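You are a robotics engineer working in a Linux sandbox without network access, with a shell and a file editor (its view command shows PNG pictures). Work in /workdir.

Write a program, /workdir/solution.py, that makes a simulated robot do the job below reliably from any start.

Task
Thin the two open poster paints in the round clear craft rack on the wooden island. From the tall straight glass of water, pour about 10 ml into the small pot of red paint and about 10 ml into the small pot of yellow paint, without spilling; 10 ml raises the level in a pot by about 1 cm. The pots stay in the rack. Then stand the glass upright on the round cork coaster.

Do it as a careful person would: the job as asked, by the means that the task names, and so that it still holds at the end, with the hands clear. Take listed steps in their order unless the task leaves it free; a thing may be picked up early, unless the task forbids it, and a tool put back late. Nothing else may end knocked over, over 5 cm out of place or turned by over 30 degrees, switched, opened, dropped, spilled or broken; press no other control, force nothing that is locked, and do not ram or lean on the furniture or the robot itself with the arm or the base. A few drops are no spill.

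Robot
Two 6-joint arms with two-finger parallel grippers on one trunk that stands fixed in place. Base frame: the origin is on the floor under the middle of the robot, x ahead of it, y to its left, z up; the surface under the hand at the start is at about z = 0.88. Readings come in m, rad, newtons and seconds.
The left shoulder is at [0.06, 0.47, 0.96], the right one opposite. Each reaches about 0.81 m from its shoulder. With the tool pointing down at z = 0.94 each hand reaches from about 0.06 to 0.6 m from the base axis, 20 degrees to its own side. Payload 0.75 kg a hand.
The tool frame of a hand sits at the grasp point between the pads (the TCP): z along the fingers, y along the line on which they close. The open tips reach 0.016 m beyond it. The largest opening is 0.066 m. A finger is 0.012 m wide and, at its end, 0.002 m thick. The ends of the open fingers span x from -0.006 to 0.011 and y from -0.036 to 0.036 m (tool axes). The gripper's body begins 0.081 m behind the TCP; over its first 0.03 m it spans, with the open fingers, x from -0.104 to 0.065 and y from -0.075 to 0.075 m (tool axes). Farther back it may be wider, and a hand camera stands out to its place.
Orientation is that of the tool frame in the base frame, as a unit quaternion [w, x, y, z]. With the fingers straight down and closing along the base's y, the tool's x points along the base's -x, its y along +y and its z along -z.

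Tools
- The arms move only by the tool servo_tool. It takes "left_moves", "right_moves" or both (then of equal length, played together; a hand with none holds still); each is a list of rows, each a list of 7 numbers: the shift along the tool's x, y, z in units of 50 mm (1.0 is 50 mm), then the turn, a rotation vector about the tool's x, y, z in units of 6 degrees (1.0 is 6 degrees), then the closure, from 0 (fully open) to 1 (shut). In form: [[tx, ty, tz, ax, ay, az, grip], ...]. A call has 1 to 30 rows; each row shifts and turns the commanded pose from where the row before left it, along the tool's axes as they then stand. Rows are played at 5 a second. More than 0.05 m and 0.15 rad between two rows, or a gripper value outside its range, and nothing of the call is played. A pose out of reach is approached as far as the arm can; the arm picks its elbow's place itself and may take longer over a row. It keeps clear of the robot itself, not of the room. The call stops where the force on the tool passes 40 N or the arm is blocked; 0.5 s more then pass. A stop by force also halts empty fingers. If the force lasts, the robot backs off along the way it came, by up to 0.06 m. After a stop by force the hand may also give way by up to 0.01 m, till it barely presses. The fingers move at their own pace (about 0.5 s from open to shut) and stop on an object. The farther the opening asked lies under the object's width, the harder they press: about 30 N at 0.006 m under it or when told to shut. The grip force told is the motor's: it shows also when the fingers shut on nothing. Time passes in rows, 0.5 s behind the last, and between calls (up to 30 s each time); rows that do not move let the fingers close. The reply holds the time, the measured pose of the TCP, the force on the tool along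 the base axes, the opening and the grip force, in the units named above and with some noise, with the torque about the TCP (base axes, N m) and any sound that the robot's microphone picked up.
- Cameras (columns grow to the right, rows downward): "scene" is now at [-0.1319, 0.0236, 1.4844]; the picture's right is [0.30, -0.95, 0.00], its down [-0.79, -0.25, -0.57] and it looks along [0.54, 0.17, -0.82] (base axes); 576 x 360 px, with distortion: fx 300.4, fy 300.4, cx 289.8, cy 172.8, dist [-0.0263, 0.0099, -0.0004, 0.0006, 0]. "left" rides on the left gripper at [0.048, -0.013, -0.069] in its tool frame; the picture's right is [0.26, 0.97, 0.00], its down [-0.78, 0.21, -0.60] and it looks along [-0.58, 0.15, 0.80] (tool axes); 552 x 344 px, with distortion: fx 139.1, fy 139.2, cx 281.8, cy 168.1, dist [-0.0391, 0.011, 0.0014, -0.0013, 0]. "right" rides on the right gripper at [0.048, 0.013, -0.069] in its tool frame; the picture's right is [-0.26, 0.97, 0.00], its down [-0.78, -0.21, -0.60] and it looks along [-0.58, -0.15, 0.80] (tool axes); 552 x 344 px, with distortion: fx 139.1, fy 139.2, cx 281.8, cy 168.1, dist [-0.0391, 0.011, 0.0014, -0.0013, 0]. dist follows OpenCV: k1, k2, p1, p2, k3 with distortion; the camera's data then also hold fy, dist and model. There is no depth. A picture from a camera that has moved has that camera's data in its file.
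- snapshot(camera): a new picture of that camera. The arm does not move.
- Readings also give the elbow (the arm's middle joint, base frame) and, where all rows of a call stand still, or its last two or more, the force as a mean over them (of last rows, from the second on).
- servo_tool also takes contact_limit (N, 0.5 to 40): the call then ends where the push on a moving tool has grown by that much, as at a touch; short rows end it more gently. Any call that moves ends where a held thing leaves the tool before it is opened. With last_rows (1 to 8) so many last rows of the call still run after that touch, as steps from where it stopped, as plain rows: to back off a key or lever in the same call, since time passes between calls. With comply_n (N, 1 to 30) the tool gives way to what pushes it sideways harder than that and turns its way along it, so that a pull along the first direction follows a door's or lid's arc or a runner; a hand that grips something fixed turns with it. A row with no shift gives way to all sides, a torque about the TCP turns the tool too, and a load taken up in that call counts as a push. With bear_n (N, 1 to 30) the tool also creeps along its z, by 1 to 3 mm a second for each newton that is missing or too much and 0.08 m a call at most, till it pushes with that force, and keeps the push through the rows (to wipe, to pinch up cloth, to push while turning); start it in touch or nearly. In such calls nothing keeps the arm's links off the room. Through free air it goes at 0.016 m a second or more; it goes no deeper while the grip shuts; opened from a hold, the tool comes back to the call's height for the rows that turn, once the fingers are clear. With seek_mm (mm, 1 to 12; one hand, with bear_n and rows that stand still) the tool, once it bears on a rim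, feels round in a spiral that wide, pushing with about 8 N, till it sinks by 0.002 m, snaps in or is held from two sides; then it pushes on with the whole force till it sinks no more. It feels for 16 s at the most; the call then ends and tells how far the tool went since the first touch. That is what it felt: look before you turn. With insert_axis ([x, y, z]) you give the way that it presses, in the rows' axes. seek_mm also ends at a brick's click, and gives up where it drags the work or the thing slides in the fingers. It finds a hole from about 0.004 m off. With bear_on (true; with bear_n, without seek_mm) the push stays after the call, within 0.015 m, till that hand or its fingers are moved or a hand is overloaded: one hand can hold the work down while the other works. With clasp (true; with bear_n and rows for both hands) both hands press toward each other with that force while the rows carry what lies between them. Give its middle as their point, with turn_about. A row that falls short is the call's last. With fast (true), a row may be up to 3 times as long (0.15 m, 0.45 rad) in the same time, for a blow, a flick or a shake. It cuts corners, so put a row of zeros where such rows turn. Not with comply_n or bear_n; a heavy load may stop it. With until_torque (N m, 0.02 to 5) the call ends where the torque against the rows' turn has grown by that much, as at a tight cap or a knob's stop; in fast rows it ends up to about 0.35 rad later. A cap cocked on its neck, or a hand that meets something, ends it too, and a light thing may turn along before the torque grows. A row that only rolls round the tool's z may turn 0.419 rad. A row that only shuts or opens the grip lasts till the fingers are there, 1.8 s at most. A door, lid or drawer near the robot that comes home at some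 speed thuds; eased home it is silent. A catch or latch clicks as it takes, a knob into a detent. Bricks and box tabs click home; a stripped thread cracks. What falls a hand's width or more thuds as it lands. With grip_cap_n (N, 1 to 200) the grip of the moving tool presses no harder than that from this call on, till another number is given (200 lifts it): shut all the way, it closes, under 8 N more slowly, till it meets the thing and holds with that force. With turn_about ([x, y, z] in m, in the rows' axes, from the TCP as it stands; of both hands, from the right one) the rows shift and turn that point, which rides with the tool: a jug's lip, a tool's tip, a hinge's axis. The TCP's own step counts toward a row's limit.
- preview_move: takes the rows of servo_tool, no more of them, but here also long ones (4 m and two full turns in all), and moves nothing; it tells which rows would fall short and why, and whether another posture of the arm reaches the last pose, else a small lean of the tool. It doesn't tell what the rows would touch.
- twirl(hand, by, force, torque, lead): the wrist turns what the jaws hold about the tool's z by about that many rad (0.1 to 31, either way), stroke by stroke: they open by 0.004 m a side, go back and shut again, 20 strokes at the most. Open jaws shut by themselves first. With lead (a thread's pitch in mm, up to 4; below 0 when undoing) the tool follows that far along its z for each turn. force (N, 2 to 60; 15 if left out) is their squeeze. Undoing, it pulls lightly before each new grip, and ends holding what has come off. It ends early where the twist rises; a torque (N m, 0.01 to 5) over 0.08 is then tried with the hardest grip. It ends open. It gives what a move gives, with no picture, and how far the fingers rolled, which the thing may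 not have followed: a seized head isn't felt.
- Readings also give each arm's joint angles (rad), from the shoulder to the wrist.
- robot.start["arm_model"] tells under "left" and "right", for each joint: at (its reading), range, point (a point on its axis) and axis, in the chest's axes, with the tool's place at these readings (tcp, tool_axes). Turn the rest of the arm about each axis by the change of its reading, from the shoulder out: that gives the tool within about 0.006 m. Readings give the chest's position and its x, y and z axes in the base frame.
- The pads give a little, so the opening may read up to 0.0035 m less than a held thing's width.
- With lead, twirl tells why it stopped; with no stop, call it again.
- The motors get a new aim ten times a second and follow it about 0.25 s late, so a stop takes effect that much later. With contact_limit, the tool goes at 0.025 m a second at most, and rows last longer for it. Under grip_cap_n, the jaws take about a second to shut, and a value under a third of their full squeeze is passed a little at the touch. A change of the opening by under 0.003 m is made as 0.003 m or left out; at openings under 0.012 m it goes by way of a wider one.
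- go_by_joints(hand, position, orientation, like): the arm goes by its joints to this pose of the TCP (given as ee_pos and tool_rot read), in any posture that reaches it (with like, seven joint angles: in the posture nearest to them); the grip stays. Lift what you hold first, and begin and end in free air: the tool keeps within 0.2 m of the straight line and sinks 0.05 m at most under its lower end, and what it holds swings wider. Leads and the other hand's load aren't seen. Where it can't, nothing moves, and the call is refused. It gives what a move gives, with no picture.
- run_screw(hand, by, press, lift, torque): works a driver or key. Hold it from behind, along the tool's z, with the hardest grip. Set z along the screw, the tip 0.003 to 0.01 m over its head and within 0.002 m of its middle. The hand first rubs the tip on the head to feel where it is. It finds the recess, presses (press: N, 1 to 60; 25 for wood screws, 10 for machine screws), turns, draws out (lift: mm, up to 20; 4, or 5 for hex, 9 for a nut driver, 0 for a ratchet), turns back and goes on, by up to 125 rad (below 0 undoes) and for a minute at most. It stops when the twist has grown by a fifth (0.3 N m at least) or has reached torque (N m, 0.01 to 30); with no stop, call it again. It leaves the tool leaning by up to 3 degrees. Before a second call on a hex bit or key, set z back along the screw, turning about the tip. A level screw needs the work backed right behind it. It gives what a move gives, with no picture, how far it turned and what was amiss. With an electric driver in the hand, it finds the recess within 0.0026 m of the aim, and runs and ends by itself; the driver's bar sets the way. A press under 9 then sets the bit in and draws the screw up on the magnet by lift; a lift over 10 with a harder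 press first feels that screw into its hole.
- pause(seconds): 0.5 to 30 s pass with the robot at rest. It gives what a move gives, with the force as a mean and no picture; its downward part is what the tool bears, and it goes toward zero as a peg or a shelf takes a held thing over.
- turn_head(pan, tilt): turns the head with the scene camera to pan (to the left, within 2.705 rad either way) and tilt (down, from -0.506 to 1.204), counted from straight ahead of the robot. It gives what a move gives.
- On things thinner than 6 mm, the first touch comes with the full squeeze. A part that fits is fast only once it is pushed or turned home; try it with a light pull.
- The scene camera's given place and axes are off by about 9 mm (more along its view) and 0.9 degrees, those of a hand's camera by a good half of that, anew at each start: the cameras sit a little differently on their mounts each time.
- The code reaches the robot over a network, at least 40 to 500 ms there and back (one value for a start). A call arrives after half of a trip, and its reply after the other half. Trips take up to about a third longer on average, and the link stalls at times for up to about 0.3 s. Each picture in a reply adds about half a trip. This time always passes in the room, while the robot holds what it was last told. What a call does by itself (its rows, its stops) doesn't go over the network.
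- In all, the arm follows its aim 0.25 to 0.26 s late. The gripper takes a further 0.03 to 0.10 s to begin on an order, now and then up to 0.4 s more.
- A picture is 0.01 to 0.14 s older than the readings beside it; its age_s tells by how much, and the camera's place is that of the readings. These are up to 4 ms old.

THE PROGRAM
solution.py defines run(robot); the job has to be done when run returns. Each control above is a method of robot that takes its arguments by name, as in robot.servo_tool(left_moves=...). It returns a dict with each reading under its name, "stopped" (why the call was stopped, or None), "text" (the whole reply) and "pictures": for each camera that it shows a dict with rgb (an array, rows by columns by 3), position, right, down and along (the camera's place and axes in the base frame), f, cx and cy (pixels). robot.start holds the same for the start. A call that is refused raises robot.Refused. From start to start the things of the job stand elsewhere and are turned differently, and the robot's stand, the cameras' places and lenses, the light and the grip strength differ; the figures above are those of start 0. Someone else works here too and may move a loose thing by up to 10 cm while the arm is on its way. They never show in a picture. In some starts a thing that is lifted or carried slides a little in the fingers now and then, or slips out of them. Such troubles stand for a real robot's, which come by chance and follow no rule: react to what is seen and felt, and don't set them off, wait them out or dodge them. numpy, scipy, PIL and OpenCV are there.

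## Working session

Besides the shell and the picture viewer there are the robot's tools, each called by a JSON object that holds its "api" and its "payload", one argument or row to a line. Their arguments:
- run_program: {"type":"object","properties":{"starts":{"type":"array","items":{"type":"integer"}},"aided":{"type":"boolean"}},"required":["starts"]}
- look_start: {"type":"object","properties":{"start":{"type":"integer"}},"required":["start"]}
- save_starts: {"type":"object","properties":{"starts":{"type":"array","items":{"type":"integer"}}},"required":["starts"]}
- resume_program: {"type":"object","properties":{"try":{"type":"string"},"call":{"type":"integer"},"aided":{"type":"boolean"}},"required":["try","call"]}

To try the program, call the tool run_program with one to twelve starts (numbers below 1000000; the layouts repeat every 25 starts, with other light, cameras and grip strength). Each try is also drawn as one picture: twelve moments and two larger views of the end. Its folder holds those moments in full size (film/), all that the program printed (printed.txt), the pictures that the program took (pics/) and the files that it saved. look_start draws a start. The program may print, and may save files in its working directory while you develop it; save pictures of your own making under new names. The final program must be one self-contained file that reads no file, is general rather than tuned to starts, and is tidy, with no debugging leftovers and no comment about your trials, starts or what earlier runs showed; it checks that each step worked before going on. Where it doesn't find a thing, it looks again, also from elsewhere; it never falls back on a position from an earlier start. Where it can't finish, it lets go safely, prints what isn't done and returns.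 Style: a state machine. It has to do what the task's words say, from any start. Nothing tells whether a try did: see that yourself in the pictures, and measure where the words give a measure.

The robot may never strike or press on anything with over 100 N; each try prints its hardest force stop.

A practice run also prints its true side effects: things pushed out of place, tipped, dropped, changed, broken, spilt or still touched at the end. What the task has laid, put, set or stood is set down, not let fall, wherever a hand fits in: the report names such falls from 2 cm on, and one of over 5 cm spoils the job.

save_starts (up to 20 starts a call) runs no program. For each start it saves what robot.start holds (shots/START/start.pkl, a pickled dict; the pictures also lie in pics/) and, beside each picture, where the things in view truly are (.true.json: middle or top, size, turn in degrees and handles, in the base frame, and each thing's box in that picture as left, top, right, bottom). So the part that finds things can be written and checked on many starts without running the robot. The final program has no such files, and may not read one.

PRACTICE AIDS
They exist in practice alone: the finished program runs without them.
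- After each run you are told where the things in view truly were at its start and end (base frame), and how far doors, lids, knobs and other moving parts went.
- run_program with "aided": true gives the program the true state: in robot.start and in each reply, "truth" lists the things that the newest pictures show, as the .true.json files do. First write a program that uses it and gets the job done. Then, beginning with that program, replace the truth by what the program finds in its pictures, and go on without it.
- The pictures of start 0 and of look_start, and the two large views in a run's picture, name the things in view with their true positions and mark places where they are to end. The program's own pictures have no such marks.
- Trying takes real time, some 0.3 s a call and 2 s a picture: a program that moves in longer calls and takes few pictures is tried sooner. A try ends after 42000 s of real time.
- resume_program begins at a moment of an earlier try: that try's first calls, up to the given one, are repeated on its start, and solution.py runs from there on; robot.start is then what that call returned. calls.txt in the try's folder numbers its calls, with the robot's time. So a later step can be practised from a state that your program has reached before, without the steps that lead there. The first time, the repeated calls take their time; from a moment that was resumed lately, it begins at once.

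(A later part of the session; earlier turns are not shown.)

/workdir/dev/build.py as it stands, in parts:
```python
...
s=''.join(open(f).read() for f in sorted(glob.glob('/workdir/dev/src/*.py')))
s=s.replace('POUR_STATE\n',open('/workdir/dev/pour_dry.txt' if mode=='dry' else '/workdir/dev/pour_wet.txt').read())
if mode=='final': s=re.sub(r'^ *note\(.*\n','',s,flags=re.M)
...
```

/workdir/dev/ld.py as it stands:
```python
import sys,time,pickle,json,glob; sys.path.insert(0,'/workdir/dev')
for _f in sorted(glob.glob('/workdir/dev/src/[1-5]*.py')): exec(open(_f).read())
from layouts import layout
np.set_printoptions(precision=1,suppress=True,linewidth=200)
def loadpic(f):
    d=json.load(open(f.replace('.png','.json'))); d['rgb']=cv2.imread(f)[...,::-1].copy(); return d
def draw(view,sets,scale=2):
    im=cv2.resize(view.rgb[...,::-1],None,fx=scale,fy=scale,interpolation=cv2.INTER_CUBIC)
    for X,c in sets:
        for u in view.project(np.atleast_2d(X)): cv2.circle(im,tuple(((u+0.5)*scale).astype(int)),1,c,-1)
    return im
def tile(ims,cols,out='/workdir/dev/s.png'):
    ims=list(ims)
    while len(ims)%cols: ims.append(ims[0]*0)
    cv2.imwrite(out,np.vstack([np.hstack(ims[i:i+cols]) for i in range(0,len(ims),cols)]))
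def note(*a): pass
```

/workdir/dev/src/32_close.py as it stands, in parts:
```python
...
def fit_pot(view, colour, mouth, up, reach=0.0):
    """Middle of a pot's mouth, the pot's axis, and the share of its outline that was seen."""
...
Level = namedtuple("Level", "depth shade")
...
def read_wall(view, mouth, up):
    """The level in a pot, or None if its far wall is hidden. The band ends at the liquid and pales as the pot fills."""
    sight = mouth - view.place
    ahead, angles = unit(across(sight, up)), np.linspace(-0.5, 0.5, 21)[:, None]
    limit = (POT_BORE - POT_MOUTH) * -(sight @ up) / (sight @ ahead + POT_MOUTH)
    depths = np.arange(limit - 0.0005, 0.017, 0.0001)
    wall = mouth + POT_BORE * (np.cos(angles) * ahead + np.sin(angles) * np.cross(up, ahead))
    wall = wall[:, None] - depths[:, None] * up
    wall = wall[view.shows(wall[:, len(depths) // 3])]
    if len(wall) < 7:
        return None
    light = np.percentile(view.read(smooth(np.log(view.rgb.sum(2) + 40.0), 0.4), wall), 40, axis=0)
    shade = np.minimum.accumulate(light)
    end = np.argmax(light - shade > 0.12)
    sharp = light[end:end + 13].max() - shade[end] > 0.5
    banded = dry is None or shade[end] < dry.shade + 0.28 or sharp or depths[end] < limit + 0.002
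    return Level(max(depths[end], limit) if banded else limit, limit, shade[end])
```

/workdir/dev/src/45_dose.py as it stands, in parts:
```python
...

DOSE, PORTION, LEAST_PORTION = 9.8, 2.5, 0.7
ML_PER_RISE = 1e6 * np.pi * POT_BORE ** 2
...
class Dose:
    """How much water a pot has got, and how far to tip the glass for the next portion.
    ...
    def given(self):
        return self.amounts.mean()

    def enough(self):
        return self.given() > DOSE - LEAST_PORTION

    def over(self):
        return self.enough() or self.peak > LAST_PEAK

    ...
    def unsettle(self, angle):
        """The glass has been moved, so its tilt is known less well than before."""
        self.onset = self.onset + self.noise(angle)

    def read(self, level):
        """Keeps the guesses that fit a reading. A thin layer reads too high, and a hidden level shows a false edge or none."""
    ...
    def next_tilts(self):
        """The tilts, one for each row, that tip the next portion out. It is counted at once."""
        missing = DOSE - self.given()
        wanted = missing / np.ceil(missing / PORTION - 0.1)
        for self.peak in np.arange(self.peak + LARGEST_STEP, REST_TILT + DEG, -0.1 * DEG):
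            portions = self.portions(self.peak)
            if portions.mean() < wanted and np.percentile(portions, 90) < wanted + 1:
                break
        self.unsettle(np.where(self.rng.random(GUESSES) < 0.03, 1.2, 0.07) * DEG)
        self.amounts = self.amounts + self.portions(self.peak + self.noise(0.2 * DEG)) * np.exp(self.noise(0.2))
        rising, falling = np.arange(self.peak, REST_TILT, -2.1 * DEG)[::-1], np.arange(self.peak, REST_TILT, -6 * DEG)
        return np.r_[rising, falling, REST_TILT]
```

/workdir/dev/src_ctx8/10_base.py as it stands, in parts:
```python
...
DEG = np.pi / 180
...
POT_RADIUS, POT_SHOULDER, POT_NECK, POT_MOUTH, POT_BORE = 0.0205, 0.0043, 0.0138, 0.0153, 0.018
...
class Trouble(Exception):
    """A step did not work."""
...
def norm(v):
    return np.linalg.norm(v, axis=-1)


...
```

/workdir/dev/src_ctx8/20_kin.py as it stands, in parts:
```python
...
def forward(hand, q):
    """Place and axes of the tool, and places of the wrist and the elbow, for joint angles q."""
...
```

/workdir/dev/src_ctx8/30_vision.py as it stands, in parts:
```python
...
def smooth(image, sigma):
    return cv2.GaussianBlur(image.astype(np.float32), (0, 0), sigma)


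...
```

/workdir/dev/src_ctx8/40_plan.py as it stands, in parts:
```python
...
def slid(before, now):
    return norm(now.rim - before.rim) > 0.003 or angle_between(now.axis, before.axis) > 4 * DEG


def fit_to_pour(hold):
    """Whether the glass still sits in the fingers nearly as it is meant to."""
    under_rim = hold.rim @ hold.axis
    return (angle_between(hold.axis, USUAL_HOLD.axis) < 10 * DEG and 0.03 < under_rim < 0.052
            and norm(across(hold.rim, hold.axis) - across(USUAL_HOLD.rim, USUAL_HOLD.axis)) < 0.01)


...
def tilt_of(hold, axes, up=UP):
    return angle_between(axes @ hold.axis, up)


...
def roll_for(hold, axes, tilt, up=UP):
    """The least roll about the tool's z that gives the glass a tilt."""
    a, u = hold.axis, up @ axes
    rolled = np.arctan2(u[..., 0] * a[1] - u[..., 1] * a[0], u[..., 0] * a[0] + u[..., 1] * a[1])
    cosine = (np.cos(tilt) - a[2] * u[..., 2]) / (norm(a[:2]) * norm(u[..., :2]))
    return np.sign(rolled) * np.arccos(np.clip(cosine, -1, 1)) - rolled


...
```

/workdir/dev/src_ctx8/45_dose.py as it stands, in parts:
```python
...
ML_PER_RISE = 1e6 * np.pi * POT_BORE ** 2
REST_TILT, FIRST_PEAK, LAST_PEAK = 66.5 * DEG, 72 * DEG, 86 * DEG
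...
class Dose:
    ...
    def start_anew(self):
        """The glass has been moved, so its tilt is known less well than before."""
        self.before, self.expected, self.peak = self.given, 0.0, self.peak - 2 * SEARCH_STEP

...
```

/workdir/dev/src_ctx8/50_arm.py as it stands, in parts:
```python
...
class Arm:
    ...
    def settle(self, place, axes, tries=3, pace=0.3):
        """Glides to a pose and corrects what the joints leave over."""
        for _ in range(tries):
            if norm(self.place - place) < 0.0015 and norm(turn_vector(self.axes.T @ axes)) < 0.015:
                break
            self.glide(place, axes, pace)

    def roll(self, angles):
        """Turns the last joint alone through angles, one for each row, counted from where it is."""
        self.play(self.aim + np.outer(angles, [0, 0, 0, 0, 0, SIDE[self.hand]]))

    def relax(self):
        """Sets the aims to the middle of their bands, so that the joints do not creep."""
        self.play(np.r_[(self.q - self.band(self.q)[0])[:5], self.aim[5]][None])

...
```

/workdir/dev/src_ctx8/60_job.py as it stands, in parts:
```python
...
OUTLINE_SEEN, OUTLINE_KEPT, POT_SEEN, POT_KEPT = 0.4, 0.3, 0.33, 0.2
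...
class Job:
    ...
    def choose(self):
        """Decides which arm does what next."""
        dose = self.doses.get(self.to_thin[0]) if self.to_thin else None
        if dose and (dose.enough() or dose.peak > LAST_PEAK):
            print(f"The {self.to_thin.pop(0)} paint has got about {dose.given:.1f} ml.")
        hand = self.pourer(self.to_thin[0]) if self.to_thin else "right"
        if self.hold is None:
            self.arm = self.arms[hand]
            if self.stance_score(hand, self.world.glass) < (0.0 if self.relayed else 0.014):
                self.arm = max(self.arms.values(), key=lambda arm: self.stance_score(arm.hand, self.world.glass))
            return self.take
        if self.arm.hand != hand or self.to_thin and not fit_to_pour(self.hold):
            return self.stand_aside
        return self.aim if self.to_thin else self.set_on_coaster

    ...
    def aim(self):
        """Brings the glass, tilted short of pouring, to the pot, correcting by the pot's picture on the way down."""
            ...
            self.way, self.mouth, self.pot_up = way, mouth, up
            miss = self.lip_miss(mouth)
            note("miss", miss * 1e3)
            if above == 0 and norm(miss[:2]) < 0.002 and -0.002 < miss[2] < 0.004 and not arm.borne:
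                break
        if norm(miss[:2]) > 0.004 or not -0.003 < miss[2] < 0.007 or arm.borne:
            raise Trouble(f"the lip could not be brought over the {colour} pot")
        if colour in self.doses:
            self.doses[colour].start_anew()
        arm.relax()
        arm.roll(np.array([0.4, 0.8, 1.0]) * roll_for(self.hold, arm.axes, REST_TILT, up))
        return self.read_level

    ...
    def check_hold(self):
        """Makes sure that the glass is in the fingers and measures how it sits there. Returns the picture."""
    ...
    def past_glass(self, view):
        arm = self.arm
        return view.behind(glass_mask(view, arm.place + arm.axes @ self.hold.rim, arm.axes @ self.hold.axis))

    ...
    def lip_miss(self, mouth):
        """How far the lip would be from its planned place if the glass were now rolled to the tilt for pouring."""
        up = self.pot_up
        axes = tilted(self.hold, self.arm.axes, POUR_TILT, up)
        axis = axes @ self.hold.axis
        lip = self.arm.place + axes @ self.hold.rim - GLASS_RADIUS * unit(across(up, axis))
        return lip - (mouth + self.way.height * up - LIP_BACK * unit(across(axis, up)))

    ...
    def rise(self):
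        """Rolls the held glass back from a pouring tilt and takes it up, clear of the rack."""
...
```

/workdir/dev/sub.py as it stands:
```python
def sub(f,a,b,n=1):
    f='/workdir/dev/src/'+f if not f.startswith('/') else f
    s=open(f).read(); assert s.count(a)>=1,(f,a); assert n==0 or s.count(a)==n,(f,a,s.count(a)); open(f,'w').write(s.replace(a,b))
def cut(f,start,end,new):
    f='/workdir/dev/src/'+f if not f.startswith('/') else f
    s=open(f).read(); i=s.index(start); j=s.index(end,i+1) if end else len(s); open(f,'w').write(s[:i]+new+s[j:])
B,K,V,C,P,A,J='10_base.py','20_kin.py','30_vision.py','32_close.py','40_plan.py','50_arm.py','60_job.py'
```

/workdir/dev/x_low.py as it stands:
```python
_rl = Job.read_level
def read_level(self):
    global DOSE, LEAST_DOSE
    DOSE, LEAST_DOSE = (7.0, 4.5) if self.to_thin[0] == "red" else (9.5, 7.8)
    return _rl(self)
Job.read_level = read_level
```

```bash
cd /workdir/dev; python - <<'E'
exec(open('sub.py').read())
cut(C,'    light = np.percentile(view.read(smooth(np.log(view.rgb.sum(2) + 40.0), 0.4), wall), 40',None,'''    light = np.percentile(view.read(smooth(np.log(view.rgb.sum(2) + 40.0), 0.4), wall), 30, axis=0)
    shade = np.minimum.accumulate(light)
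    ends = np.flatnonzero(light - shade > 0.12)
    return Level(depths[ends[0]], shade[ends[0]]) if len(ends) else Level(None, shade[-1])


''')
sub(C,'''    limit = (POT_BORE - POT_MOUTH) * -(sight @ up) / (sight @ ahead + POT_MOUTH)
    depths = np.arange(limit - 0.0005, 0.017, 0.0001)''','''    under_neck = (POT_BORE - POT_MOUTH) * -(sight @ up) / (sight @ ahead + POT_MOUTH)
    depths = np.arange(under_neck - 0.0005, 0.0175, 0.0001)''')
sub(J,'''        dose = self.doses.get(self.to_thin[0]) if self.to_thin else None
        if dose and (dose.enough() or dose.peak > LAST_PEAK):
            print(f"The {self.to_thin.pop(0)} paint has got about {dose.given:.1f} ml.")''','''        dose = self.doses.get(self.to_thin[0]) if self.to_thin else None
        if dose and dose.over():
            print(f"The {self.to_thin.pop(0)} paint has got about {dose.given():.1f} ml.")''')
sub(J,"self.doses[colour].start_anew()","self.doses[colour].unsettle(1.5 * DEG)")
open('pour_wet.txt','w').write('''    def read_level(self):
        """With the glass rolled back, reads how much water the pot has got and decides whether it needs more."""
        colour, hold = self.to_thin[0], self.hold
        dose = self.doses.get(colour)
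        view = self.past_glass(self.check_hold())
        if not slid(hold, self.hold):
            self.hold = hold
        elif dose:
            dose.unsettle(DEG)
        self.mouth, _, seen = fit_pot(view, colour, self.mouth, self.pot_up)
        note("gauge", self.mouth * 1e3, self.pot_up[:2] / DEG, seen)
        level = read_wall(view, self.mouth, self.pot_up)
        if seen < POT_KEPT or level is None or dose is None and (level.depth or 0) < 0.007:
            raise Trouble(f"the level in the {colour} pot does not show")
        dose = self.doses.setdefault(colour, Dose(level))
        dose.read(level)
        note("cycle", colour, dose.peak / DEG, (level.depth or 0) * 1e3, dose.amounts.std(), level.shade - dose.dry.shade, dose.given(), dose.onset.mean() / DEG, tilt_of(self.hold, self.arm.axes, self.pot_up) / DEG, self.lip_miss(self.mouth) * 1e3)
        if dose.over():
            self.rise()
            return self.choose
        return self.pour

    def pour(self):
        """Tips one portion into the pot, after bringing the lip back over it if the arm has sagged or the glass slid."""
        arm, colour = self.arm, self.to_thin[0]
        dose, miss = self.doses[colour], self.lip_miss(self.mouth)
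        if norm(miss) > 0.01 or not fit_to_pour(self.hold):
            raise Trouble(f"the lip is no longer over the {colour} pot")
        if norm(miss[:2]) > 0.003 or not -0.003 < miss[2] < 0.004:
            arm.settle(arm.place - miss, arm.axes, tries=2)
            arm.relax()
            dose.unsettle(0.3 * DEG)
        arm.roll(roll_for(self.hold, arm.aimed_axes(), dose.next_tilts(), self.pot_up))
        return self.read_level
''')
sub(A,'''    def roll(self, angles):
        """Turns the last joint alone through angles, one for each row, counted from where it is."""''','''    def aimed_axes(self):
        """The tool's axes as they would be if the last joint stood at its aim."""
        return forward(self.hand, np.r_[self.q[:5], self.aim[5]])[1]

    def roll(self, angles):
        """Turns the last joint alone through angles, one for each row, counted from its aim."""''')
sub(J,"roll_for(self.hold, arm.axes, REST_TILT, up))","roll_for(self.hold, arm.aimed_axes(), REST_TILT, up))")
E
cat > dsim.py <<'E'
exec(open('/workdir/dev/ld.py').read())
def trial(seed,gm=2.0,pw=1.7,v=False):
    r=np.random.default_rng(seed); on=r.normal(74.7,2.2); gain=gm*np.exp(.15*r.normal()); vis=r.normal(6.2,.8); sh0=r.normal(4.7,.7); g=0; d=Dose(Level(.011,0)); e0=r.normal(0,.2); wet=0; n=0; big=0; o=''
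    d.read(d.dry)
    while not d.over():
        p=d.next_tilts().max()/DEG; n+=1
        if r.random()<.02: on+=r.normal()
        x=gain*(max(p-on-g/8+r.normal(0,.22),0)/3)**pw*np.exp(r.normal(0,.2)); g+=x; wet+=x>.05; big=max(big,x)
        if g<vis: rise=g+.5*min(g/.3,1)*np.exp(-g/2)+e0+r.normal(0,.5 if g>.1 else .2)-(2 if r.random()<.05 and g>3 else 0)
        elif r.random()<np.clip((g-5)/8,.05,.7): rise=None
        else: rise=g+r.normal(0,.5) if r.random()<.3 and g<8.5 else r.normal(5.5,1.1)
        if r.random()<.02: rise=r.uniform(0,8)
        d.read(Level(None if rise is None else .011-rise/ML_PER_RISE,.17*max(g-sh0,0)+r.normal(0,np.interp(g,[3,6],[.06,.18]))))
        o+=' %.1f:%.1f/%.1f'%(p,g,d.given())
    if v: print(round(on,1),o)
    return g,wet,n,big
if __name__=='__main__':
    for s in range(5): trial(s,v=True)
    for gm,pw in((2,1.7),(1.6,1.7),(2.5,1.7),(2,1.2),(2,2.2)):
        R=np.array([trial(s,gm,pw) for s in range(300)]); print(gm,pw,'g',np.percentile(R[:,0],[1,5,25,50,75,95,99]),'wet %.1f n %.1f'%(R[:,1].mean(),R[:,2].mean()),'big',np.percentile(R[:,3],[50,95,99]))
E
time python dsim.py
```

```text
75.0  72.7:0.0/0.0 74.9:0.0/0.0 77.1:1.4/0.8 78.7:3.6/3.4 78.7:6.1/6.0 78.7:9.1/8.3 78.5:11.6/10.6
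75.5  72.7:0.0/0.0 74.9:0.0/0.1 77.1:0.8/1.5 77.9:2.2/2.8 78.6:4.8/4.9 79.0:6.8/7.0 78.4:8.3/8.7 78.2:9.1/9.4
75.1  72.7:0.0/0.1 74.9:0.0/0.1 77.1:1.1/1.5 77.9:1.9/2.1 79.2:5.0/5.4 79.0:7.2/8.1 78.8:9.5/11.3
79.2  72.7:0.0/0.0 74.9:0.0/0.0 77.1:0.0/0.0 79.3:0.0/0.1 81.5:1.0/1.1 82.7:3.0/2.7 83.3:5.2/5.6 83.3:6.6/6.8 83.1:8.1/8.7 82.7:8.7/9.5
73.3  72.7:0.0/0.0 74.9:0.6/1.1 76.1:1.9/2.1 77.2:4.9/3.9 77.2:7.8/6.6 77.0:10.0/8.6 76.7:11.1/9.6
2 1.7 g [ 7.9  8.4  9.2  9.9 10.6 11.7 12.6] wet 5.4 n 7.1 big [3.  4.4 5.2]
1.6 1.7 g [ 7.5  8.3  9.3  9.8 10.4 11.7 12.2] wet 5.7 n 7.3 big [2.8 4.  4.8]
2.5 1.7 g [ 7.8  8.3  9.3 10.  10.6 11.8 12.7] wet 5.1 n 6.7 big [3.2 4.8 5.7]
2 1.2 g [ 7.8  8.3  9.2  9.9 10.5 11.6 12. ] wet 5.6 n 7.2 big [2.6 3.7 4.4]
2 2.2 g [ 7.8  8.5  9.2 10.  10.6 12.  13.1] wet 5.2 n 6.9 big [3.4 5.2 6.3]
real	0m20.581s
user	0m20.739s
sys	0m0.036s
```

```bash
cd /workdir/dev; python - <<'E'
exec(open('sub.py').read())
sub('45_dose.py','9.8, 2.5, 0.7','9.7, 2.8, 1.0')
sub('45_dose.py','missing / PORTION - 0.1','missing / PORTION')
E
python dsim.py; cat cyc.py; cat build.py; python build.py wet; python -c "
import ast;ast.parse(open('/workdir/solution.py').read())"
```

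```text
75.0  72.7:0.0/0.0 74.9:0.0/0.0 77.1:1.4/0.8 78.7:3.6/3.4 78.7:6.1/6.0 78.6:8.9/8.2 78.5:11.5/10.5
75.5  72.7:0.0/0.0 74.9:0.0/0.1 77.1:0.8/1.5 78.5:2.9/3.4 78.5:5.3/5.5 78.7:6.8/7.2 79.4:9.6/10.0
75.1  72.7:0.0/0.1 74.9:0.0/0.1 77.1:1.1/1.5 78.4:2.3/2.4 79.2:5.2/5.7 78.9:7.3/8.4 78.4:9.1/11.1
79.2  72.7:0.0/0.0 74.9:0.0/0.0 77.1:0.0/0.0 79.3:0.0/0.1 81.5:1.0/1.1 82.7:3.0/2.7 83.3:5.2/5.6 83.2:6.6/6.7 83.1:8.0/8.7 82.7:8.7/9.4
73.3  72.7:0.0/0.0 74.9:0.6/1.1 76.1:1.9/2.1 77.1:4.7/3.7 77.2:7.7/6.5 77.0:9.9/8.6 76.6:10.9/9.4
2 1.7 g [ 7.5  8.   9.1  9.7 10.4 11.6 12.5] wet 5.1 n 6.7 big [3.1 4.7 5.2]
1.6 1.7 g [ 7.6  8.2  9.1  9.7 10.4 11.6 12.2] wet 5.4 n 7.0 big [2.9 4.1 4.8]
2.5 1.7 g [ 7.7  8.1  9.2  9.8 10.6 11.7 12.6] wet 4.8 n 6.5 big [3.3 5.1 5.7]
2 1.2 g [ 7.3  7.9  9.   9.6 10.3 11.4 12. ] wet 5.3 n 6.9 big [2.7 3.8 4.4]
2 2.2 g [ 7.6  8.1  9.1  9.8 10.5 11.7 12.8] wet 4.8 n 6.5 big [3.5 5.4 6.3]
import sys,glob,re
for f in sorted(glob.glob('/workdir/runs/%s*/say.txt'%sys.argv[1])):
    col=None; out=''; way=None; seen=0; first=True
    for l in open(f):
        w=l.replace('[',' ').replace(']',' ').split()
        if len(w)<4: continue
        if w[3]=='way': way=w[4:7]
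        if w[3]=='gauge': seen=float(w[-1])
        if w[3]=='play': hand=w[4][0]
        if w[3]=='TROUBLE': out+=' !'+' '.join(w[4:])[:38]+'!'
        if w[3]=='cycle':
            if w[4]!=col: col=w[4]; out+='\n  %s%s h%d lim%.1f:'%(hand,col[0],float(way[2])*1e3+.1,float(w[7]))
            out+=' %.1f>%.1f'%(float(w[5]),float(w[6]))+('(%.1f)'%float(w[9]) if float(w[9])>0.7 else '')
            if len(sys.argv)>2: out+='[%.0f %.0f %.0f s%.1f]'%(*map(float,w[12:15]),seen)
        last=w
    print(f.split('/')[-2],'real %s'%last[1],out)
import sys,glob,re
mode=sys.argv[1]
s=''.join(open(f).read() for f in sorted(glob.glob('/workdir/dev/src/*.py')))
s=s.replace('POUR_STATE\n',open('/workdir/dev/pour_dry.txt' if mode=='dry' else '/workdir/dev/pour_wet.txt').read())
if mode=='final': s=re.sub(r'^ *note\(.*\n','',s,flags=re.M)
else: s+=open('/workdir/dev/hook.py').read()
for f in sys.argv[2:]: s+=open(f).read()
open('/workdir/solution.py','w').write(s); compile(s,'solution.py','exec'); print(s.count('\n'),'lines')
1629 lines
```

{"api": "run_program", "payload": {
  "starts": [100,102,103,105,106,109,110,111,113,114,115,116],
  "aided": true
}}

```text
start 100: the program ran to its end; ended at 320 s after 155 calls; force stops 0; side effects: none; picture: runs/024_start100/film.png
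truly, at the start (base frame, m): tall glass middle [0.393, -0.059, 0.955], turned 12.0 degrees; poster paint pot middle [0.328, 0.258, 0.92], turned -90.0 degrees; poster paint pot middle [0.343, 0.12, 0.92], turned -90.0 degrees; coaster middle [0.522, -0.134, 0.883], turned 153.0 degrees; glue cap middle [0.42, 0.22, 1.029], turned -90.0 degrees; glue cap middle [0.414, 0.288, 1.029], turned -90.0 degrees; paint pot lid middle [0.312, 0.21, 0.951], turned -90.0 degrees; paint pot lid middle [0.319, 0.163, 0.951], turned -90.0 degrees; glue cap middle [0.45, 0.181, 1.023], turned -90.0 degrees; paint pot lid middle [0.361, 0.18, 0.951], turned -90.0 degrees; wooden craft stick middle [0.393, 0.127, 0.983], turned -90.0 degrees; wooden craft stick middle [0.404, 0.126, 0.983], turned -90.0 degrees; wooden craft stick middle [0.415, 0.125, 0.984], turned -90.0 degrees; wooden craft stick middle [0.426, 0.125, 0.984], turned -90.0 degrees; poster paint pot middle [0.312, 0.21, 0.92], turned -90.0 degrees; tacky glue bottle middle [0.42, 0.22, 0.956], turned -90.0 degrees
truly, at the end (base frame, m): tall glass middle [0.519, -0.134, 0.961], turned -23.0 degrees; poster paint pot middle [0.328, 0.258, 0.92], turned -90.0 degrees; poster paint pot middle [0.343, 0.12, 0.92], turned -90.0 degrees; coaster middle [0.522, -0.134, 0.883], turned 153.0 degrees; glue cap middle [0.414, 0.288, 1.029], turned -90.0 degrees; glue cap middle [0.42, 0.22, 1.029], turned -90.0 degrees; paint pot lid middle [0.35, 0.46, 0.886], turned -90.0 degrees; craft glue bottle middle [0.414, 0.288, 0.954], turned -90.0 degrees; paint pot lid middle [0.35, 0.4, 0.886], turned -90.0 degrees; glue cap middle [0.45, 0.181, 1.023], turned -90.0 degrees; tacky glue bottle middle [0.42, 0.22, 0.956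], turned -90.0 degrees; paint pot lid middle [0.312, 0.21, 0.951], turned -90.0 degrees; paint pot lid middle [0.361, 0.18, 0.951], turned -90.0 degrees; poster paint pot middle [0.312, 0.21, 0.92], turned -90.0 degrees; paint pot lid middle [0.319, 0.163, 0.951], turned -90.0 degrees; paper glue bottle middle [0.45, 0.181, 0.953], turned -90.0 degrees
truly, parts that move: craft turntable turns from 0 (shut) to 360 (open) degrees: -0 at the start, -0 to -0 on the way, -0 at the end
The red paint has got about 9.9 ml.
The yellow paint has got about 8.8 ml.
Both paints are thinned and the glass is on the coaster.

start 102: the program ran to its end; ended at 460 s after 262 calls; force stops 0; side effects: highball broken; spilled 77 ml or g; something was spilt; picture: runs/024_start102/film.png
truly, at the start (base frame, m): tall glass middle [0.389, 0.021, 0.955], turned -131.0 degrees; poster paint pot middle [0.414, 0.268, 0.92], turned 80.0 degrees; poster paint pot middle [0.412, 0.12, 0.92], turned -90.0 degrees; coaster middle [0.584, -0.081, 0.883], turned -68.0 degrees; paint pot lid middle [0.388, 0.163, 0.951], turned -90.0 degrees; paint pot lid middle [0.381, 0.21, 0.951], turned -90.0 degrees; paint pot lid middle [0.429, 0.18, 0.951], turned -90.0 degrees; wooden craft stick middle [0.462, 0.127, 0.983], turned -90.0 degrees; poster paint pot middle [0.388, 0.163, 0.92], turned -90.0 degrees; poster paint pot middle [0.381, 0.21, 0.92], turned -90.0 degrees; wooden craft stick middle [0.473, 0.126, 0.983], turned -90.0 degrees; glue cap middle [0.489, 0.22, 1.029], turned -90.0 degrees; wooden craft stick middle [0.484, 0.125, 0.984], turned -90.0 degrees; wooden craft stick middle [0.495, 0.125, 0.984], turned -90.0 degrees; poster paint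 pot middle [0.429, 0.18, 0.92], turned -90.0 degrees; art brush middle [0.484, 0.083, 0.967], turned -90.0 degrees
truly, at the end (base frame, m): tall glass middle [8.201, -26.72, -60.051], turned 58.0 degrees; poster paint pot middle [0.417, 0.271, 0.92], turned 78.0 degrees; poster paint pot middle [0.409, 0.124, 0.92], turned -92.0 degrees; coaster middle [0.584, -0.081, 0.883], turned -68.0 degrees; glue cap middle [0.487, 0.288, 1.029], turned -92.0 degrees; glue cap middle [0.49, 0.22, 1.029], turned -92.0 degrees; paint pot lid middle [0.45, 0.46, 0.886], turned -90.0 degrees; paint pot lid middle [0.45, 0.4, 0.886], turned -90.0 degrees; craft glue bottle middle [0.487, 0.288, 0.954], turned -92.0 degrees; paint pot lid middle [0.382, 0.215, 0.951], turned -92.0 degrees; glue cap middle [0.518, 0.18, 1.023], turned -92.0 degrees; tacky glue bottle middle [0.49, 0.22, 0.956], turned -92.0 degrees; paint pot lid middle [0.429, 0.182, 0.951], turned -92.0 degrees; poster paint pot middle [0.382, 0.215, 0.92], turned -92.0 degrees; paint pot lid middle [0.387, 0.167, 0.951], turned -92.0 degrees; wooden craft stick middle [0.459, 0.129, 0.982], turned -92.0 degrees
truly, parts that move: craft turntable turns from 0 (shut) to 360 (open) degrees: -0 at the start, -2.3 to 0.5 on the way, -2.3 at the end
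The red paint has got about 7.4 ml.
stand_aside: the glass does not stand where it was seen
survey: the rack or the standing glass was not found
take: the hand's camera does not show the glass
survey: the rack or the standing glass was not found
take: the hand's camera does not show the glass
survey: the rack or the standing glass was not found
survey: the rack or the standing glass was not found
take: the hand's camera does not show the glass
survey: the rack or the standing glass was not found
survey: the rack or the standing glass was not found
survey: the rack or the standing glass was not found
survey: the rack or the standing glass was not found
survey: the rack or the standing glass was not found
survey: the rack or the standing glass was not found
Not done: the red paint has not got its 10 ml; the yellow paint has not got its 10 ml; the glass is not on the coaster

start 103: the program ran to its end; ended at 408 s after 200 calls; force stops 0; side effects: none; picture: runs/024_start103/film.png
truly, at the start (base frame, m): tall glass middle [0.454, -0.276, 0.955], turned -28.0 degrees; poster paint pot middle [0.378, 0.137, 0.92], turned -90.0 degrees; poster paint pot middle [0.393, -0.001, 0.92], turned -90.0 degrees; coaster middle [0.664, -0.212, 0.883], turned 24.0 degrees; paint pot lid middle [0.35, 0.41, 0.886], turned -90.0 degrees; paint pot lid middle [0.35, 0.35, 0.886], turned -90.0 degrees; art brush middle [0.465, -0.038, 0.967], turned -90.0 degrees; wooden craft stick middle [0.443, 0.006, 0.983], turned -90.0 degrees; wooden craft stick middle [0.454, 0.005, 0.983], turned -90.0 degrees; wooden craft stick middle [0.465, 0.004, 0.984], turned -90.0 degrees; paint pot lid middle [0.369, 0.042, 0.951], turned -90.0 degrees; wooden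 craft stick middle [0.476, 0.004, 0.984], turned -90.0 degrees; poster paint pot middle [0.369, 0.042, 0.92], turned -90.0 degrees; glue cap middle [0.464, 0.167, 1.029], turned -90.0 degrees; paint pot lid middle [0.41, 0.059, 0.951], turned -90.0 degrees; paint pot lid middle [0.362, 0.089, 0.951], turned -90.0 degrees
truly, at the end (base frame, m): tall glass middle [0.651, -0.229, 0.961], turned -8.0 degrees; poster paint pot middle [0.378, 0.137, 0.92], turned -90.0 degrees; poster paint pot middle [0.393, -0.001, 0.92], turned -90.0 degrees; coaster middle [0.664, -0.212, 0.883], turned 24.0 degrees; paint pot lid middle [0.35, 0.41, 0.886], turned -90.0 degrees; paint pot lid middle [0.35, 0.35, 0.886], turned -90.0 degrees; glue cap middle [0.464, 0.167, 1.029], turned -90.0 degrees; craft glue bottle middle [0.464, 0.167, 0.954], turned -90.0 degrees
truly, parts that move: craft turntable turns from 0 (shut) to 360 (open) degrees: -0 at the start, -0 to -0 on the way, -0 at the end
The red paint has got about 9.4 ml.
The yellow paint has got about 9.0 ml.
Both paints are thinned and the glass is on the coaster.

start 105: the program ran to its end; ended at 326 s after 157 calls; force stops 0; side effects: none; picture: runs/024_start105/film.png
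truly, at the start (base frame, m): tall glass middle [0.327, -0.089, 0.955], turned -71.0 degrees; poster paint pot middle [0.378, 0.169, 0.92], turned -90.0 degrees; poster paint pot middle [0.393, 0.031, 0.92], turned -90.0 degrees; coaster middle [0.586, -0.15, 0.883], turned -67.0 degrees; paint pot lid middle [0.362, 0.121, 0.951], turned -90.0 degrees; paint pot lid middle [0.369, 0.074, 0.951], turned -90.0 degrees; glue cap middle [0.47, 0.131, 1.029], turned -90.0 degrees; paint pot lid middle [0.41, 0.091, 0.951], turned -90.0 degrees; wooden craft stick middle [0.443, 0.038, 0.983], turned -90.0 degrees; glue cap middle [0.464, 0.199, 1.029], turned -90.0 degrees; poster paint pot middle [0.362, 0.121, 0.92], turned -90.0 degrees; poster paint pot middle [0.369, 0.074, 0.92], turned -90.0 degrees; wooden craft stick middle [0.454, 0.037, 0.983], turned -90.0 degrees; wooden craft stick middle [0.465, 0.036, 0.984], turned -90.0 degrees; glue cap middle [0.5, 0.092, 1.023], turned -90.0 degrees; wooden craft stick middle [0.476, 0.036, 0.984], turned -90.0 degrees
truly, at the end (base frame, m): tall glass middle [0.582, -0.156, 0.961], turned -120.0 degrees; poster paint pot middle [0.378, 0.169, 0.92], turned -90.0 degrees; poster paint pot middle [0.393, 0.031, 0.92], turned -90.0 degrees; coaster middle [0.586, -0.15, 0.883], turned -67.0 degrees; paint pot lid middle [0.35, 0.45, 0.886], turned -90.0 degrees; paint pot lid middle [0.35, 0.51, 0.886], turned -90.0 degrees; glue cap middle [0.464, 0.199, 1.029], turned -90.0 degrees; glue cap middle [0.47, 0.131, 1.029], turned -90.0 degrees; craft glue bottle middle [0.464, 0.199, 0.954], turned -90.0 degrees
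truly, parts that move: craft turntable turns from 0 (shut) to 360 (open) degrees: -0 at the start, -0 to -0 on the way, -0 at the end
The red paint has got about 8.9 ml.
The yellow paint has got about 8.9 ml.
Both paints are thinned and the glass is on the coaster.

start 106: the program ran to its end; ended at 357 s after 213 calls; force stops 0; side effects: highball tipped; highball is still touched; picture: runs/024_start106/film.png
truly, at the start (base frame, m): tall glass middle [0.591, -0.107, 0.955], turned -136.0 degrees; poster paint pot middle [0.45, 0.158, 0.92], turned -90.0 degrees; poster paint pot middle [0.465, 0.02, 0.92], turned -90.0 degrees; coaster middle [0.546, -0.25, 0.883], turned 37.0 degrees; art brush middle [0.537, -0.017, 0.967], turned -90.0 degrees; wooden craft stick middle [0.515, 0.027, 0.983], turned -90.0 degrees; paint pot lid middle [0.441, 0.063, 0.951], turned -90.0 degrees; wooden craft stick middle [0.526, 0.026, 0.983], turned -90.0 degrees; paint pot lid middle [0.5, 0.36, 0.886], turned -90.0 degrees; wooden craft stick middle [0.537, 0.025, 0.984], turned -90.0 degrees; wooden craft stick middle [0.548, 0.025, 0.984], turned -90.0 degrees; poster paint pot middle [0.441, 0.063, 0.92], turned -90.0 degrees; paint pot lid middle [0.483, 0.08, 0.951], turned -90.0 degrees; paint pot lid middle [0.5, 0.3, 0.886], turned -90.0 degrees; paint pot lid middle [0.434, 0.11, 0.951], turned -90.0 degrees; glue cap middle [0.536, 0.188, 1.029], turned -90.0 degrees
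truly, at the end (base frame, m): tall glass middle [0.336, 0.173, 1.068], turned -133.0 degrees; poster paint pot middle [0.445, 0.148, 0.92], turned -84.0 degrees; poster paint pot middle [0.474, 0.013, 0.92], turned -84.0 degrees; coaster middle [0.546, -0.25, 0.883], turned 37.0 degrees; paint pot lid middle [0.437, 0.095, 0.951], turned -83.0 degrees; glue cap middle [0.527, 0.187, 1.029], turned -84.0 degrees; glue cap middle [0.54, 0.12, 1.029], turned -84.0 degrees; paint pot lid middle [0.445, 0.053, 0.951], turned -84.0 degrees; poster paint pot middle [0.437, 0.095, 0.92], turned -83.0 degrees; paint pot lid middle [0.485, 0.074, 0.951], turned -84.0 degrees; craft glue bottle middle [0.527, 0.187, 0.954], turned -84.0 degrees; poster paint pot middle [0.445, 0.053, 0.92], turned -84.0 degrees; tacky glue bottle middle [0.54, 0.12, 0.956], turned -84.0 degrees; poster paint pot middle [0.485, 0.074, 0.92], turned -84.0 degrees; glue cap middle [0.574, 0.084, 1.023], turned -84.0 degrees; wooden craft stick middle [0.523, 0.025, 0.983], turned -84.0 degrees
truly, parts that move: craft turntable turns from 0 (shut) to 360 (open) degrees: -0 at the start, -0 to 6.7 on the way, 6.7 at the end
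aim: the red pot was lost from sight
aim: the red pot was lost from sight
aim: the red pot was lost from sight
aim: the red pot was lost from sight
aim: the red pot was lost from sight
aim: the red pot was lost from sight
aim: the red pot was lost from sight
aim: the red pot was lost from sight
aim: the red pot was lost from sight
aim: the red pot was lost from sight
aim: the red pot was lost from sight
aim: the red pot was lost from sight
aim: the red pot was lost from sight
aim: the red pot was lost from sight
give_up: the place for the glass cannot be reached
Not done: the red paint has not got its 10 ml; the yellow paint has not got its 10 ml; the glass is not on the coaster

start 109: the program ran to its end; ended at 242 s after 147 calls; force stops 0; side effects: highball tipped; spilled 106 ml or g; highball was dropped, not set down; something was spilt; picture: runs/024_start109/film.png
truly, at the start (base frame, m): tall glass middle [0.483, -0.159, 0.955], turned -110.0 degrees; poster paint pot middle [0.335, 0.108, 0.92], turned -90.0 degrees; poster paint pot middle [0.35, -0.03, 0.92], turned -90.0 degrees; coaster middle [0.599, -0.369, 0.883], turned 61.0 degrees; art brush middle [0.422, -0.067, 0.967], turned -90.0 degrees; wooden craft stick middle [0.4, -0.023, 0.983], turned -90.0 degrees; wooden craft stick middle [0.411, -0.024, 0.983], turned -90.0 degrees; wooden craft stick middle [0.422, -0.025, 0.984], turned -90.0 degrees; wooden craft stick middle [0.433, -0.025, 0.984], turned -90.0 degrees; paint pot lid middle [0.35, 0.31, 0.886], turned -90.0 degrees; paint pot lid middle [0.326, 0.013, 0.951], turned -90.0 degrees; paint pot lid middle [0.367, 0.03, 0.951], turned -90.0 degrees; poster paint pot middle [0.326, 0.013, 0.92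], turned -90.0 degrees; paint pot lid middle [0.35, 0.25, 0.886], turned -90.0 degrees; glue cap middle [0.457, 0.031, 1.023], turned -90.0 degrees; green pencil middle [0.467, -0.007, 0.971], turned -90.0 degrees
truly, at the end (base frame, m): tall glass middle [0.506, -0.108, 0.911], turned -55.0 degrees; poster paint pot middle [0.333, 0.105, 0.92], turned -88.0 degrees; poster paint pot middle [0.353, -0.032, 0.92], turned -88.0 degrees; coaster middle [0.599, -0.369, 0.883], turned 61.0 degrees; paint pot lid middle [0.35, 0.31, 0.886], turned -90.0 degrees; glue cap middle [0.418, 0.138, 1.029], turned -88.0 degrees; paint pot lid middle [0.35, 0.25, 0.886], turned -90.0 degrees
truly, parts that move: craft turntable turns from 0 (shut) to 360 (open) degrees: -0 at the start, -0 to -0 on the way, -0 at the end
stand_aside: the right arm was stopped: stopped in row 8 (right hand): the held thing left the tool; the commanded pose is now the measured one
recover: the glass is not in the fingers
survey: the rack or the standing glass was not found
survey: the rack or the standing glass was not found
survey: the rack or the standing glass was not found
survey: the rack or the standing glass was not found
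survey: the rack or the standing glass was not found
survey: the rack or the standing glass was not found
survey: the rack or the standing glass was not found
survey: the rack or the standing glass was not found
survey: the rack or the standing glass was not found
survey: the rack or the standing glass was not found
survey: the rack or the standing glass was not found
survey: the rack or the standing glass was not found
Not done: the red paint has not got its 10 ml; the yellow paint has not got its 10 ml; the glass is not on the coaster

start 110: the program ran to its end; ended at 288 s after 156 calls; force stops 0; side effects: none; picture: runs/024_start110/film.png
truly, at the start (base frame, m): tall glass middle [0.437, -0.053, 0.955], turned 92.0 degrees; poster paint pot middle [0.393, 0.208, 0.92], turned -90.0 degrees; poster paint pot middle [0.408, 0.07, 0.92], turned -90.0 degrees; coaster middle [0.598, -0.169, 0.883], turned 24.0 degrees; paint pot lid middle [0.384, 0.113, 0.951], turned -90.0 degrees; paint pot lid middle [0.377, 0.16, 0.951], turned -90.0 degrees; wooden craft stick middle [0.458, 0.077, 0.983], turned -90.0 degrees; paint pot lid middle [0.426, 0.13, 0.951], turned -90.0 degrees; wooden craft stick middle [0.469, 0.076, 0.983], turned -90.0 degrees; poster paint pot middle [0.384, 0.113, 0.92], turned -90.0 degrees; glue cap middle [0.485, 0.17, 1.029], turned -90.0 degrees; poster paint pot middle [0.377, 0.16, 0.92], turned -90.0 degrees; wooden craft stick middle [0.48, 0.075, 0.984], turned -90.0 degrees; wooden craft stick middle [0.491, 0.075, 0.984], turned -90.0 degrees; glue cap middle [0.515, 0.131, 1.023], turned -90.0 degrees; art brush middle [0.48, 0.033, 0.967], turned -90.0 degrees
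truly, at the end (base frame, m): tall glass middle [0.598, -0.167, 0.961], turned 0.0 degrees; poster paint pot middle [0.393, 0.208, 0.92], turned -90.0 degrees; poster paint pot middle [0.408, 0.07, 0.92], turned -90.0 degrees; coaster middle [0.598, -0.169, 0.883], turned 24.0 degrees; glue cap middle [0.479, 0.238, 1.029], turned -90.0 degrees; paint pot lid middle [0.4, 0.41, 0.886], turned -90.0 degrees; paint pot lid middle [0.4, 0.35, 0.886], turned -90.0 degrees; glue cap middle [0.485, 0.17, 1.029], turned -90.0 degrees; craft glue bottle middle [0.479, 0.238, 0.954], turned -90.0 degrees; paint pot lid middle [0.377, 0.16, 0.951], turned -90.0 degrees; glue cap middle [0.515, 0.131, 1.023], turned -90.0 degrees
truly, parts that move: craft turntable turns from 0 (shut) to 360 (open) degrees: -0 at the start, -0 to -0 on the way, -0 at the end
The red paint has got about 10.2 ml.
The yellow paint has got about 10.3 ml.
Both paints are thinned and the glass is on the coaster.

start 111: the program ran to its end; ended at 53 s after 27 calls; force stops 0; side effects: highball is still touched; picture: runs/024_start111/film.png
truly, at the start (base frame, m): tall glass middle [0.484, -0.294, 0.955], turned 134.0 degrees; poster paint pot middle [0.422, 0.058, 0.92], turned -90.0 degrees; poster paint pot middle [0.437, -0.08, 0.92], turned -90.0 degrees; coaster middle [0.698, -0.268, 0.883], turned 28.0 degrees; paint pot lid middle [0.413, -0.037, 0.951], turned -90.0 degrees; wooden craft stick middle [0.487, -0.073, 0.983], turned -90.0 degrees; art brush middle [0.509, -0.117, 0.967], turned -90.0 degrees; wooden craft stick middle [0.498, -0.074, 0.983], turned -90.0 degrees; wooden craft stick middle [0.509, -0.075, 0.984], turned -90.0 degrees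; wooden craft stick middle [0.52, -0.075, 0.984], turned -90.0 degrees; poster paint pot middle [0.413, -0.037, 0.92], turned -90.0 degrees; paint pot lid middle [0.406, 0.01, 0.951], turned -90.0 degrees; paint pot lid middle [0.454, -0.02, 0.951], turned -90.0 degrees; paint pot lid middle [0.3, 0.26, 0.886], turned -90.0 degrees; poster paint pot middle [0.406, 0.01, 0.92], turned -90.0 degrees; poster paint pot middle [0.454, -0.02, 0.92], turned -90.0 degrees
truly, at the end (base frame, m): tall glass middle [0.492, -0.34, 1.036], turned 141.0 degrees; poster paint pot middle [0.422, 0.058, 0.92], turned -90.0 degrees; poster paint pot middle [0.437, -0.08, 0.92], turned -90.0 degrees; coaster middle [0.698, -0.268, 0.883], turned 28.0 degrees; art brush middle [0.509, -0.117, 0.967], turned -90.0 degrees; wooden craft stick middle [0.509, -0.075, 0.984], turned -90.0 degrees; wooden craft stick middle [0.52, -0.075, 0.984], turned -90.0 degrees; wooden craft stick middle [0.498, -0.074, 0.983], turned -90.0 degrees; wooden craft stick middle [0.487, -0.073, 0.983], turned -90.0 degrees; green pencil middle [0.568, -0.062, 0.968], turned -90.0 degrees; green pencil middle [0.554, -0.057, 0.971], turned -90.0 degrees; glue cap middle [0.544, -0.019, 1.023], turned -90.0 degrees; paint pot lid middle [0.413, -0.037, 0.951], turned -90.0 degrees; paint pot lid middle [0.454, -0.02, 0.951], turned -90.0 degrees; paper glue bottle middle [0.544, -0.019, 0.953], turned -90.0 degrees; poster paint pot middle [0.413, -0.037, 0.92], turned -90.0 degrees
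take: the held glass was not made out
    return _nx.concatenate(arrs, 0, dtype=dtype, casting=casting)
           ~~~~~~~~~~~~~~~^^^^^^^^^^^^^^^^^^^^^^^^^^^^^^^^^^^^^^^
ValueError: all the input array dimensions except for the concatenation axis must match exactly, but along dimension 1, the array at index 0 has size 1 and the array at index 1 has size 3

start 113: the program ran to its end; ended at 500 s after 257 calls; force stops 0; side effects: none; picture: runs/024_start113/film.png
truly, at the start (base frame, m): tall glass middle [0.379, -0.195, 0.955], turned 18.0 degrees; poster paint pot middle [0.424, 0.158, 0.92], turned -90.0 degrees; poster paint pot middle [0.439, 0.02, 0.92], turned -90.0 degrees; coaster middle [0.634, -0.211, 0.883], turned -128.0 degrees; paint pot lid middle [0.408, 0.11, 0.951], turned -90.0 degrees; paint pot lid middle [0.415, 0.063, 0.951], turned -90.0 degrees; paint pot lid middle [0.457, 0.08, 0.951], turned -90.0 degrees; poster paint pot middle [0.408, 0.11, 0.92], turned -90.0 degrees; glue cap middle [0.516, 0.12, 1.029], turned -90.0 degrees; poster paint pot middle [0.415, 0.063, 0.92], turned -90.0 degrees; glue cap middle [0.51, 0.188, 1.029], turned -90.0 degrees; wooden craft stick middle [0.489, 0.027, 0.983], turned -90.0 degrees; wooden craft stick middle [0.5, 0.026, 0.983], turned -90.0 degrees; poster paint pot middle [0.457, 0.08, 0.92], turned -90.0 degrees; wooden craft stick middle [0.511, 0.025, 0.984], turned -90.0 degrees; glue cap middle [0.546, 0.081, 1.023], turned -90.0 degrees
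truly, at the end (base frame, m): tall glass middle [0.636, -0.21, 0.961], turned -107.0 degrees; poster paint pot middle [0.424, 0.158, 0.92], turned -90.0 degrees; poster paint pot middle [0.439, 0.02, 0.92], turned -90.0 degrees; coaster middle [0.634, -0.211, 0.883], turned -128.0 degrees; paint pot lid middle [0.3, 0.36, 0.886], turned -90.0 degrees; glue cap middle [0.51, 0.188, 1.029], turned -90.0 degrees; paint pot lid middle [0.3, 0.3, 0.886], turned -90.0 degrees; craft glue bottle middle [0.51, 0.188, 0.954], turned -90.0 degrees
truly, parts that move: craft turntable turns from 0 (shut) to 360 (open) degrees: -0 at the start, -0 to -0 on the way, -0 at the end; right bucket ring handle turns from 0 (shut) to 150 (open) degrees: 0.1 at the start, 0.1 to 0.1 on the way, 0.1 at the end; left bucket ring handle turns from 0 (shut) to 150 (open) degrees: -0.1 at the start, -0.1 to -0.1 on the way, -0.1 at the end
pour: the lip is no longer over the red pot
pour: the lip is no longer over the red pot
The red paint has got about 10.1 ml.
The yellow paint has got about 9.2 ml.
Both paints are thinned and the glass is on the coaster.

start 114: the program ran to its end; ended at 311 s after 157 calls; force stops 0; side effects: none; picture: runs/024_start114/film.png
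truly, at the start (base frame, m): tall glass middle [0.408, -0.128, 0.955], turned -22.0 degrees; poster paint pot middle [0.43, 0.116, 0.92], turned -94.0 degrees; poster paint pot middle [0.443, -0.032, 0.92], turned -90.0 degrees; coaster middle [0.634, -0.225, 0.883], turned 166.0 degrees; paint pot lid middle [0.412, 0.058, 0.951], turned -90.0 degrees; paint pot lid middle [0.419, 0.011, 0.951], turned -90.0 degrees; poster paint pot middle [0.412, 0.058, 0.92], turned -90.0 degrees; glue cap middle [0.514, 0.136, 1.029], turned -90.0 degrees; glue cap middle [0.52, 0.068, 1.029], turned -90.0 degrees; paint pot lid middle [0.461, 0.028, 0.951], turned -90.0 degrees; poster paint pot middle [0.419, 0.011, 0.92], turned -90.0 degrees; wooden craft stick middle [0.493, -0.025, 0.983], turned -90.0 degrees; poster paint pot middle [0.461, 0.028, 0.92], turned -90.0 degrees; wooden craft stick middle [0.504, -0.026, 0.983], turned -90.0 degrees; glue cap middle [0.55, 0.029, 1.023], turned -90.0 degrees; wooden craft stick middle [0.515, -0.027, 0.984], turned -90.0 degrees
truly, at the end (base frame, m): tall glass middle [0.629, -0.232, 0.961], turned -41.0 degrees; poster paint pot middle [0.43, 0.116, 0.92], turned -94.0 degrees; poster paint pot middle [0.443, -0.032, 0.92], turned -90.0 degrees; coaster middle [0.634, -0.225, 0.883], turned 166.0 degrees; paint pot lid middle [0.4, 0.36, 0.886], turned -90.0 degrees; paint pot lid middle [0.4, 0.3, 0.886], turned -90.0 degrees; glue cap middle [0.514, 0.136, 1.029], turned -90.0 degrees
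truly, parts that move: craft turntable turns from 0 (shut) to 360 (open) degrees: -0 at the start, -0 to -0 on the way, -0 at the end
The red paint has got about 10.7 ml.
stand_aside: no bare place on the table can be reached
The yellow paint has got about 9.0 ml.
Both paints are thinned and the glass is on the coaster.

start 115: the program ran to its end; ended at 642 s after 339 calls; force stops 0; side effects: none; picture: runs/024_start115/film.png
truly, at the start (base frame, m): tall glass middle [0.409, -0.142, 0.955], turned 58.0 degrees; poster paint pot middle [0.339, 0.158, 0.92], turned -90.0 degrees; poster paint pot middle [0.354, 0.02, 0.92], turned -90.0 degrees; coaster middle [0.623, -0.194, 0.883], turned 147.0 degrees; paint pot lid middle [0.323, 0.11, 0.951], turned -90.0 degrees; glue cap middle [0.431, 0.12, 1.029], turned -90.0 degrees; paint pot lid middle [0.33, 0.063, 0.951], turned -90.0 degrees; glue cap middle [0.425, 0.188, 1.029], turned -90.0 degrees; paint pot lid middle [0.372, 0.08, 0.951], turned -90.0 degrees; wooden craft stick middle [0.404, 0.027, 0.983], turned -90.0 degrees; wooden craft stick middle [0.415, 0.026, 0.983], turned -90.0 degrees; glue cap middle [0.461, 0.081, 1.023], turned -90.0 degrees; wooden craft stick middle [0.426, 0.025, 0.984], turned -90.0 degrees; poster paint pot middle [0.323, 0.11, 0.92], turned -90.0 degrees; poster paint pot middle [0.33, 0.063, 0.92], turned -90.0 degrees; wooden craft stick middle [0.437, 0.025, 0.984], turned -90.0 degrees
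truly, at the end (base frame, m): tall glass middle [0.626, -0.189, 0.961], turned 6.0 degrees; poster paint pot middle [0.337, 0.152, 0.92], turned -87.0 degrees; poster paint pot middle [0.359, 0.016, 0.92], turned -86.0 degrees; coaster middle [0.623, -0.194, 0.883], turned 147.0 degrees; glue cap middle [0.42, 0.187, 1.029], turned -86.0 degrees; paint pot lid middle [0.35, 0.36, 0.886], turned -90.0 degrees; paint pot lid middle [0.35, 0.3, 0.886], turned -90.0 degrees; craft glue bottle middle [0.42, 0.187, 0.954], turned -86.0 degrees; glue cap middle [0.43, 0.12, 1.029], turned -86.0 degrees
truly, parts that move: craft turntable turns from 0 (shut) to 360 (open) degrees: -0 at the start, -0 to 3.6 on the way, 3.6 at the end
aim: the red pot was lost from sight
read_level: the level in the red pot does not show
aim: the glass slid in the fingers
aim: the glass slid in the fingers
aim: the red pot was lost from sight
aim: the red pot was lost from sight
aim: the red pot was lost from sight
aim: the glass slid in the fingers
The red paint has got about 10.0 ml.
The yellow paint has got about 9.4 ml.
Both paints are thinned and the glass is on the coaster.

start 116: the program ran to its end; ended at 375 s after 182 calls; force stops 0; side effects: none; picture: runs/024_start116/film.png
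truly, at the start (base frame, m): tall glass middle [0.36, -0.232, 0.955], turned -8.0 degrees; poster paint pot middle [0.432, 0.108, 0.92], turned -90.0 degrees; poster paint pot middle [0.447, -0.03, 0.92], turned -90.0 degrees; coaster middle [0.714, -0.278, 0.883], turned -136.0 degrees; paint pot lid middle [0.35, 0.31, 0.886], turned -90.0 degrees; art brush middle [0.519, -0.067, 0.967], turned -90.0 degrees; paint pot lid middle [0.423, 0.013, 0.951], turned -90.0 degrees; wooden craft stick middle [0.497, -0.023, 0.983], turned -90.0 degrees; wooden craft stick middle [0.508, -0.024, 0.983], turned -90.0 degrees; wooden craft stick middle [0.519, -0.025, 0.984], turned -90.0 degrees; wooden craft stick middle [0.53, -0.025, 0.984], turned -90.0 degrees; poster paint pot middle [0.423, 0.013, 0.92], turned -90.0 degrees; paint pot lid middle [0.35, 0.25, 0.886], turned -90.0 degrees; paint pot lid middle [0.464, 0.03, 0.951], turned -90.0 degrees; paint pot lid middle [0.416, 0.06, 0.951], turned -90.0 degrees; poster paint pot middle [0.464, 0.03, 0.92], turned -90.0 degrees
truly, at the end (base frame, m): tall glass middle [0.701, -0.292, 0.961], turned -29.0 degrees; poster paint pot middle [0.432, 0.108, 0.92], turned -90.0 degrees; poster paint pot middle [0.447, -0.03, 0.92], turned -90.0 degrees; coaster middle [0.714, -0.278, 0.883], turned -136.0 degrees; paint pot lid middle [0.35, 0.31, 0.886], turned -90.0 degrees; paint pot lid middle [0.35, 0.25, 0.886], turned -90.0 degrees; glue cap middle [0.518, 0.138, 1.029], turned -90.0 degrees
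The red paint has got about 9.8 ml.
The yellow paint has got about 9.4 ml.
Both paints are thinned and the glass is on the coaster.
```

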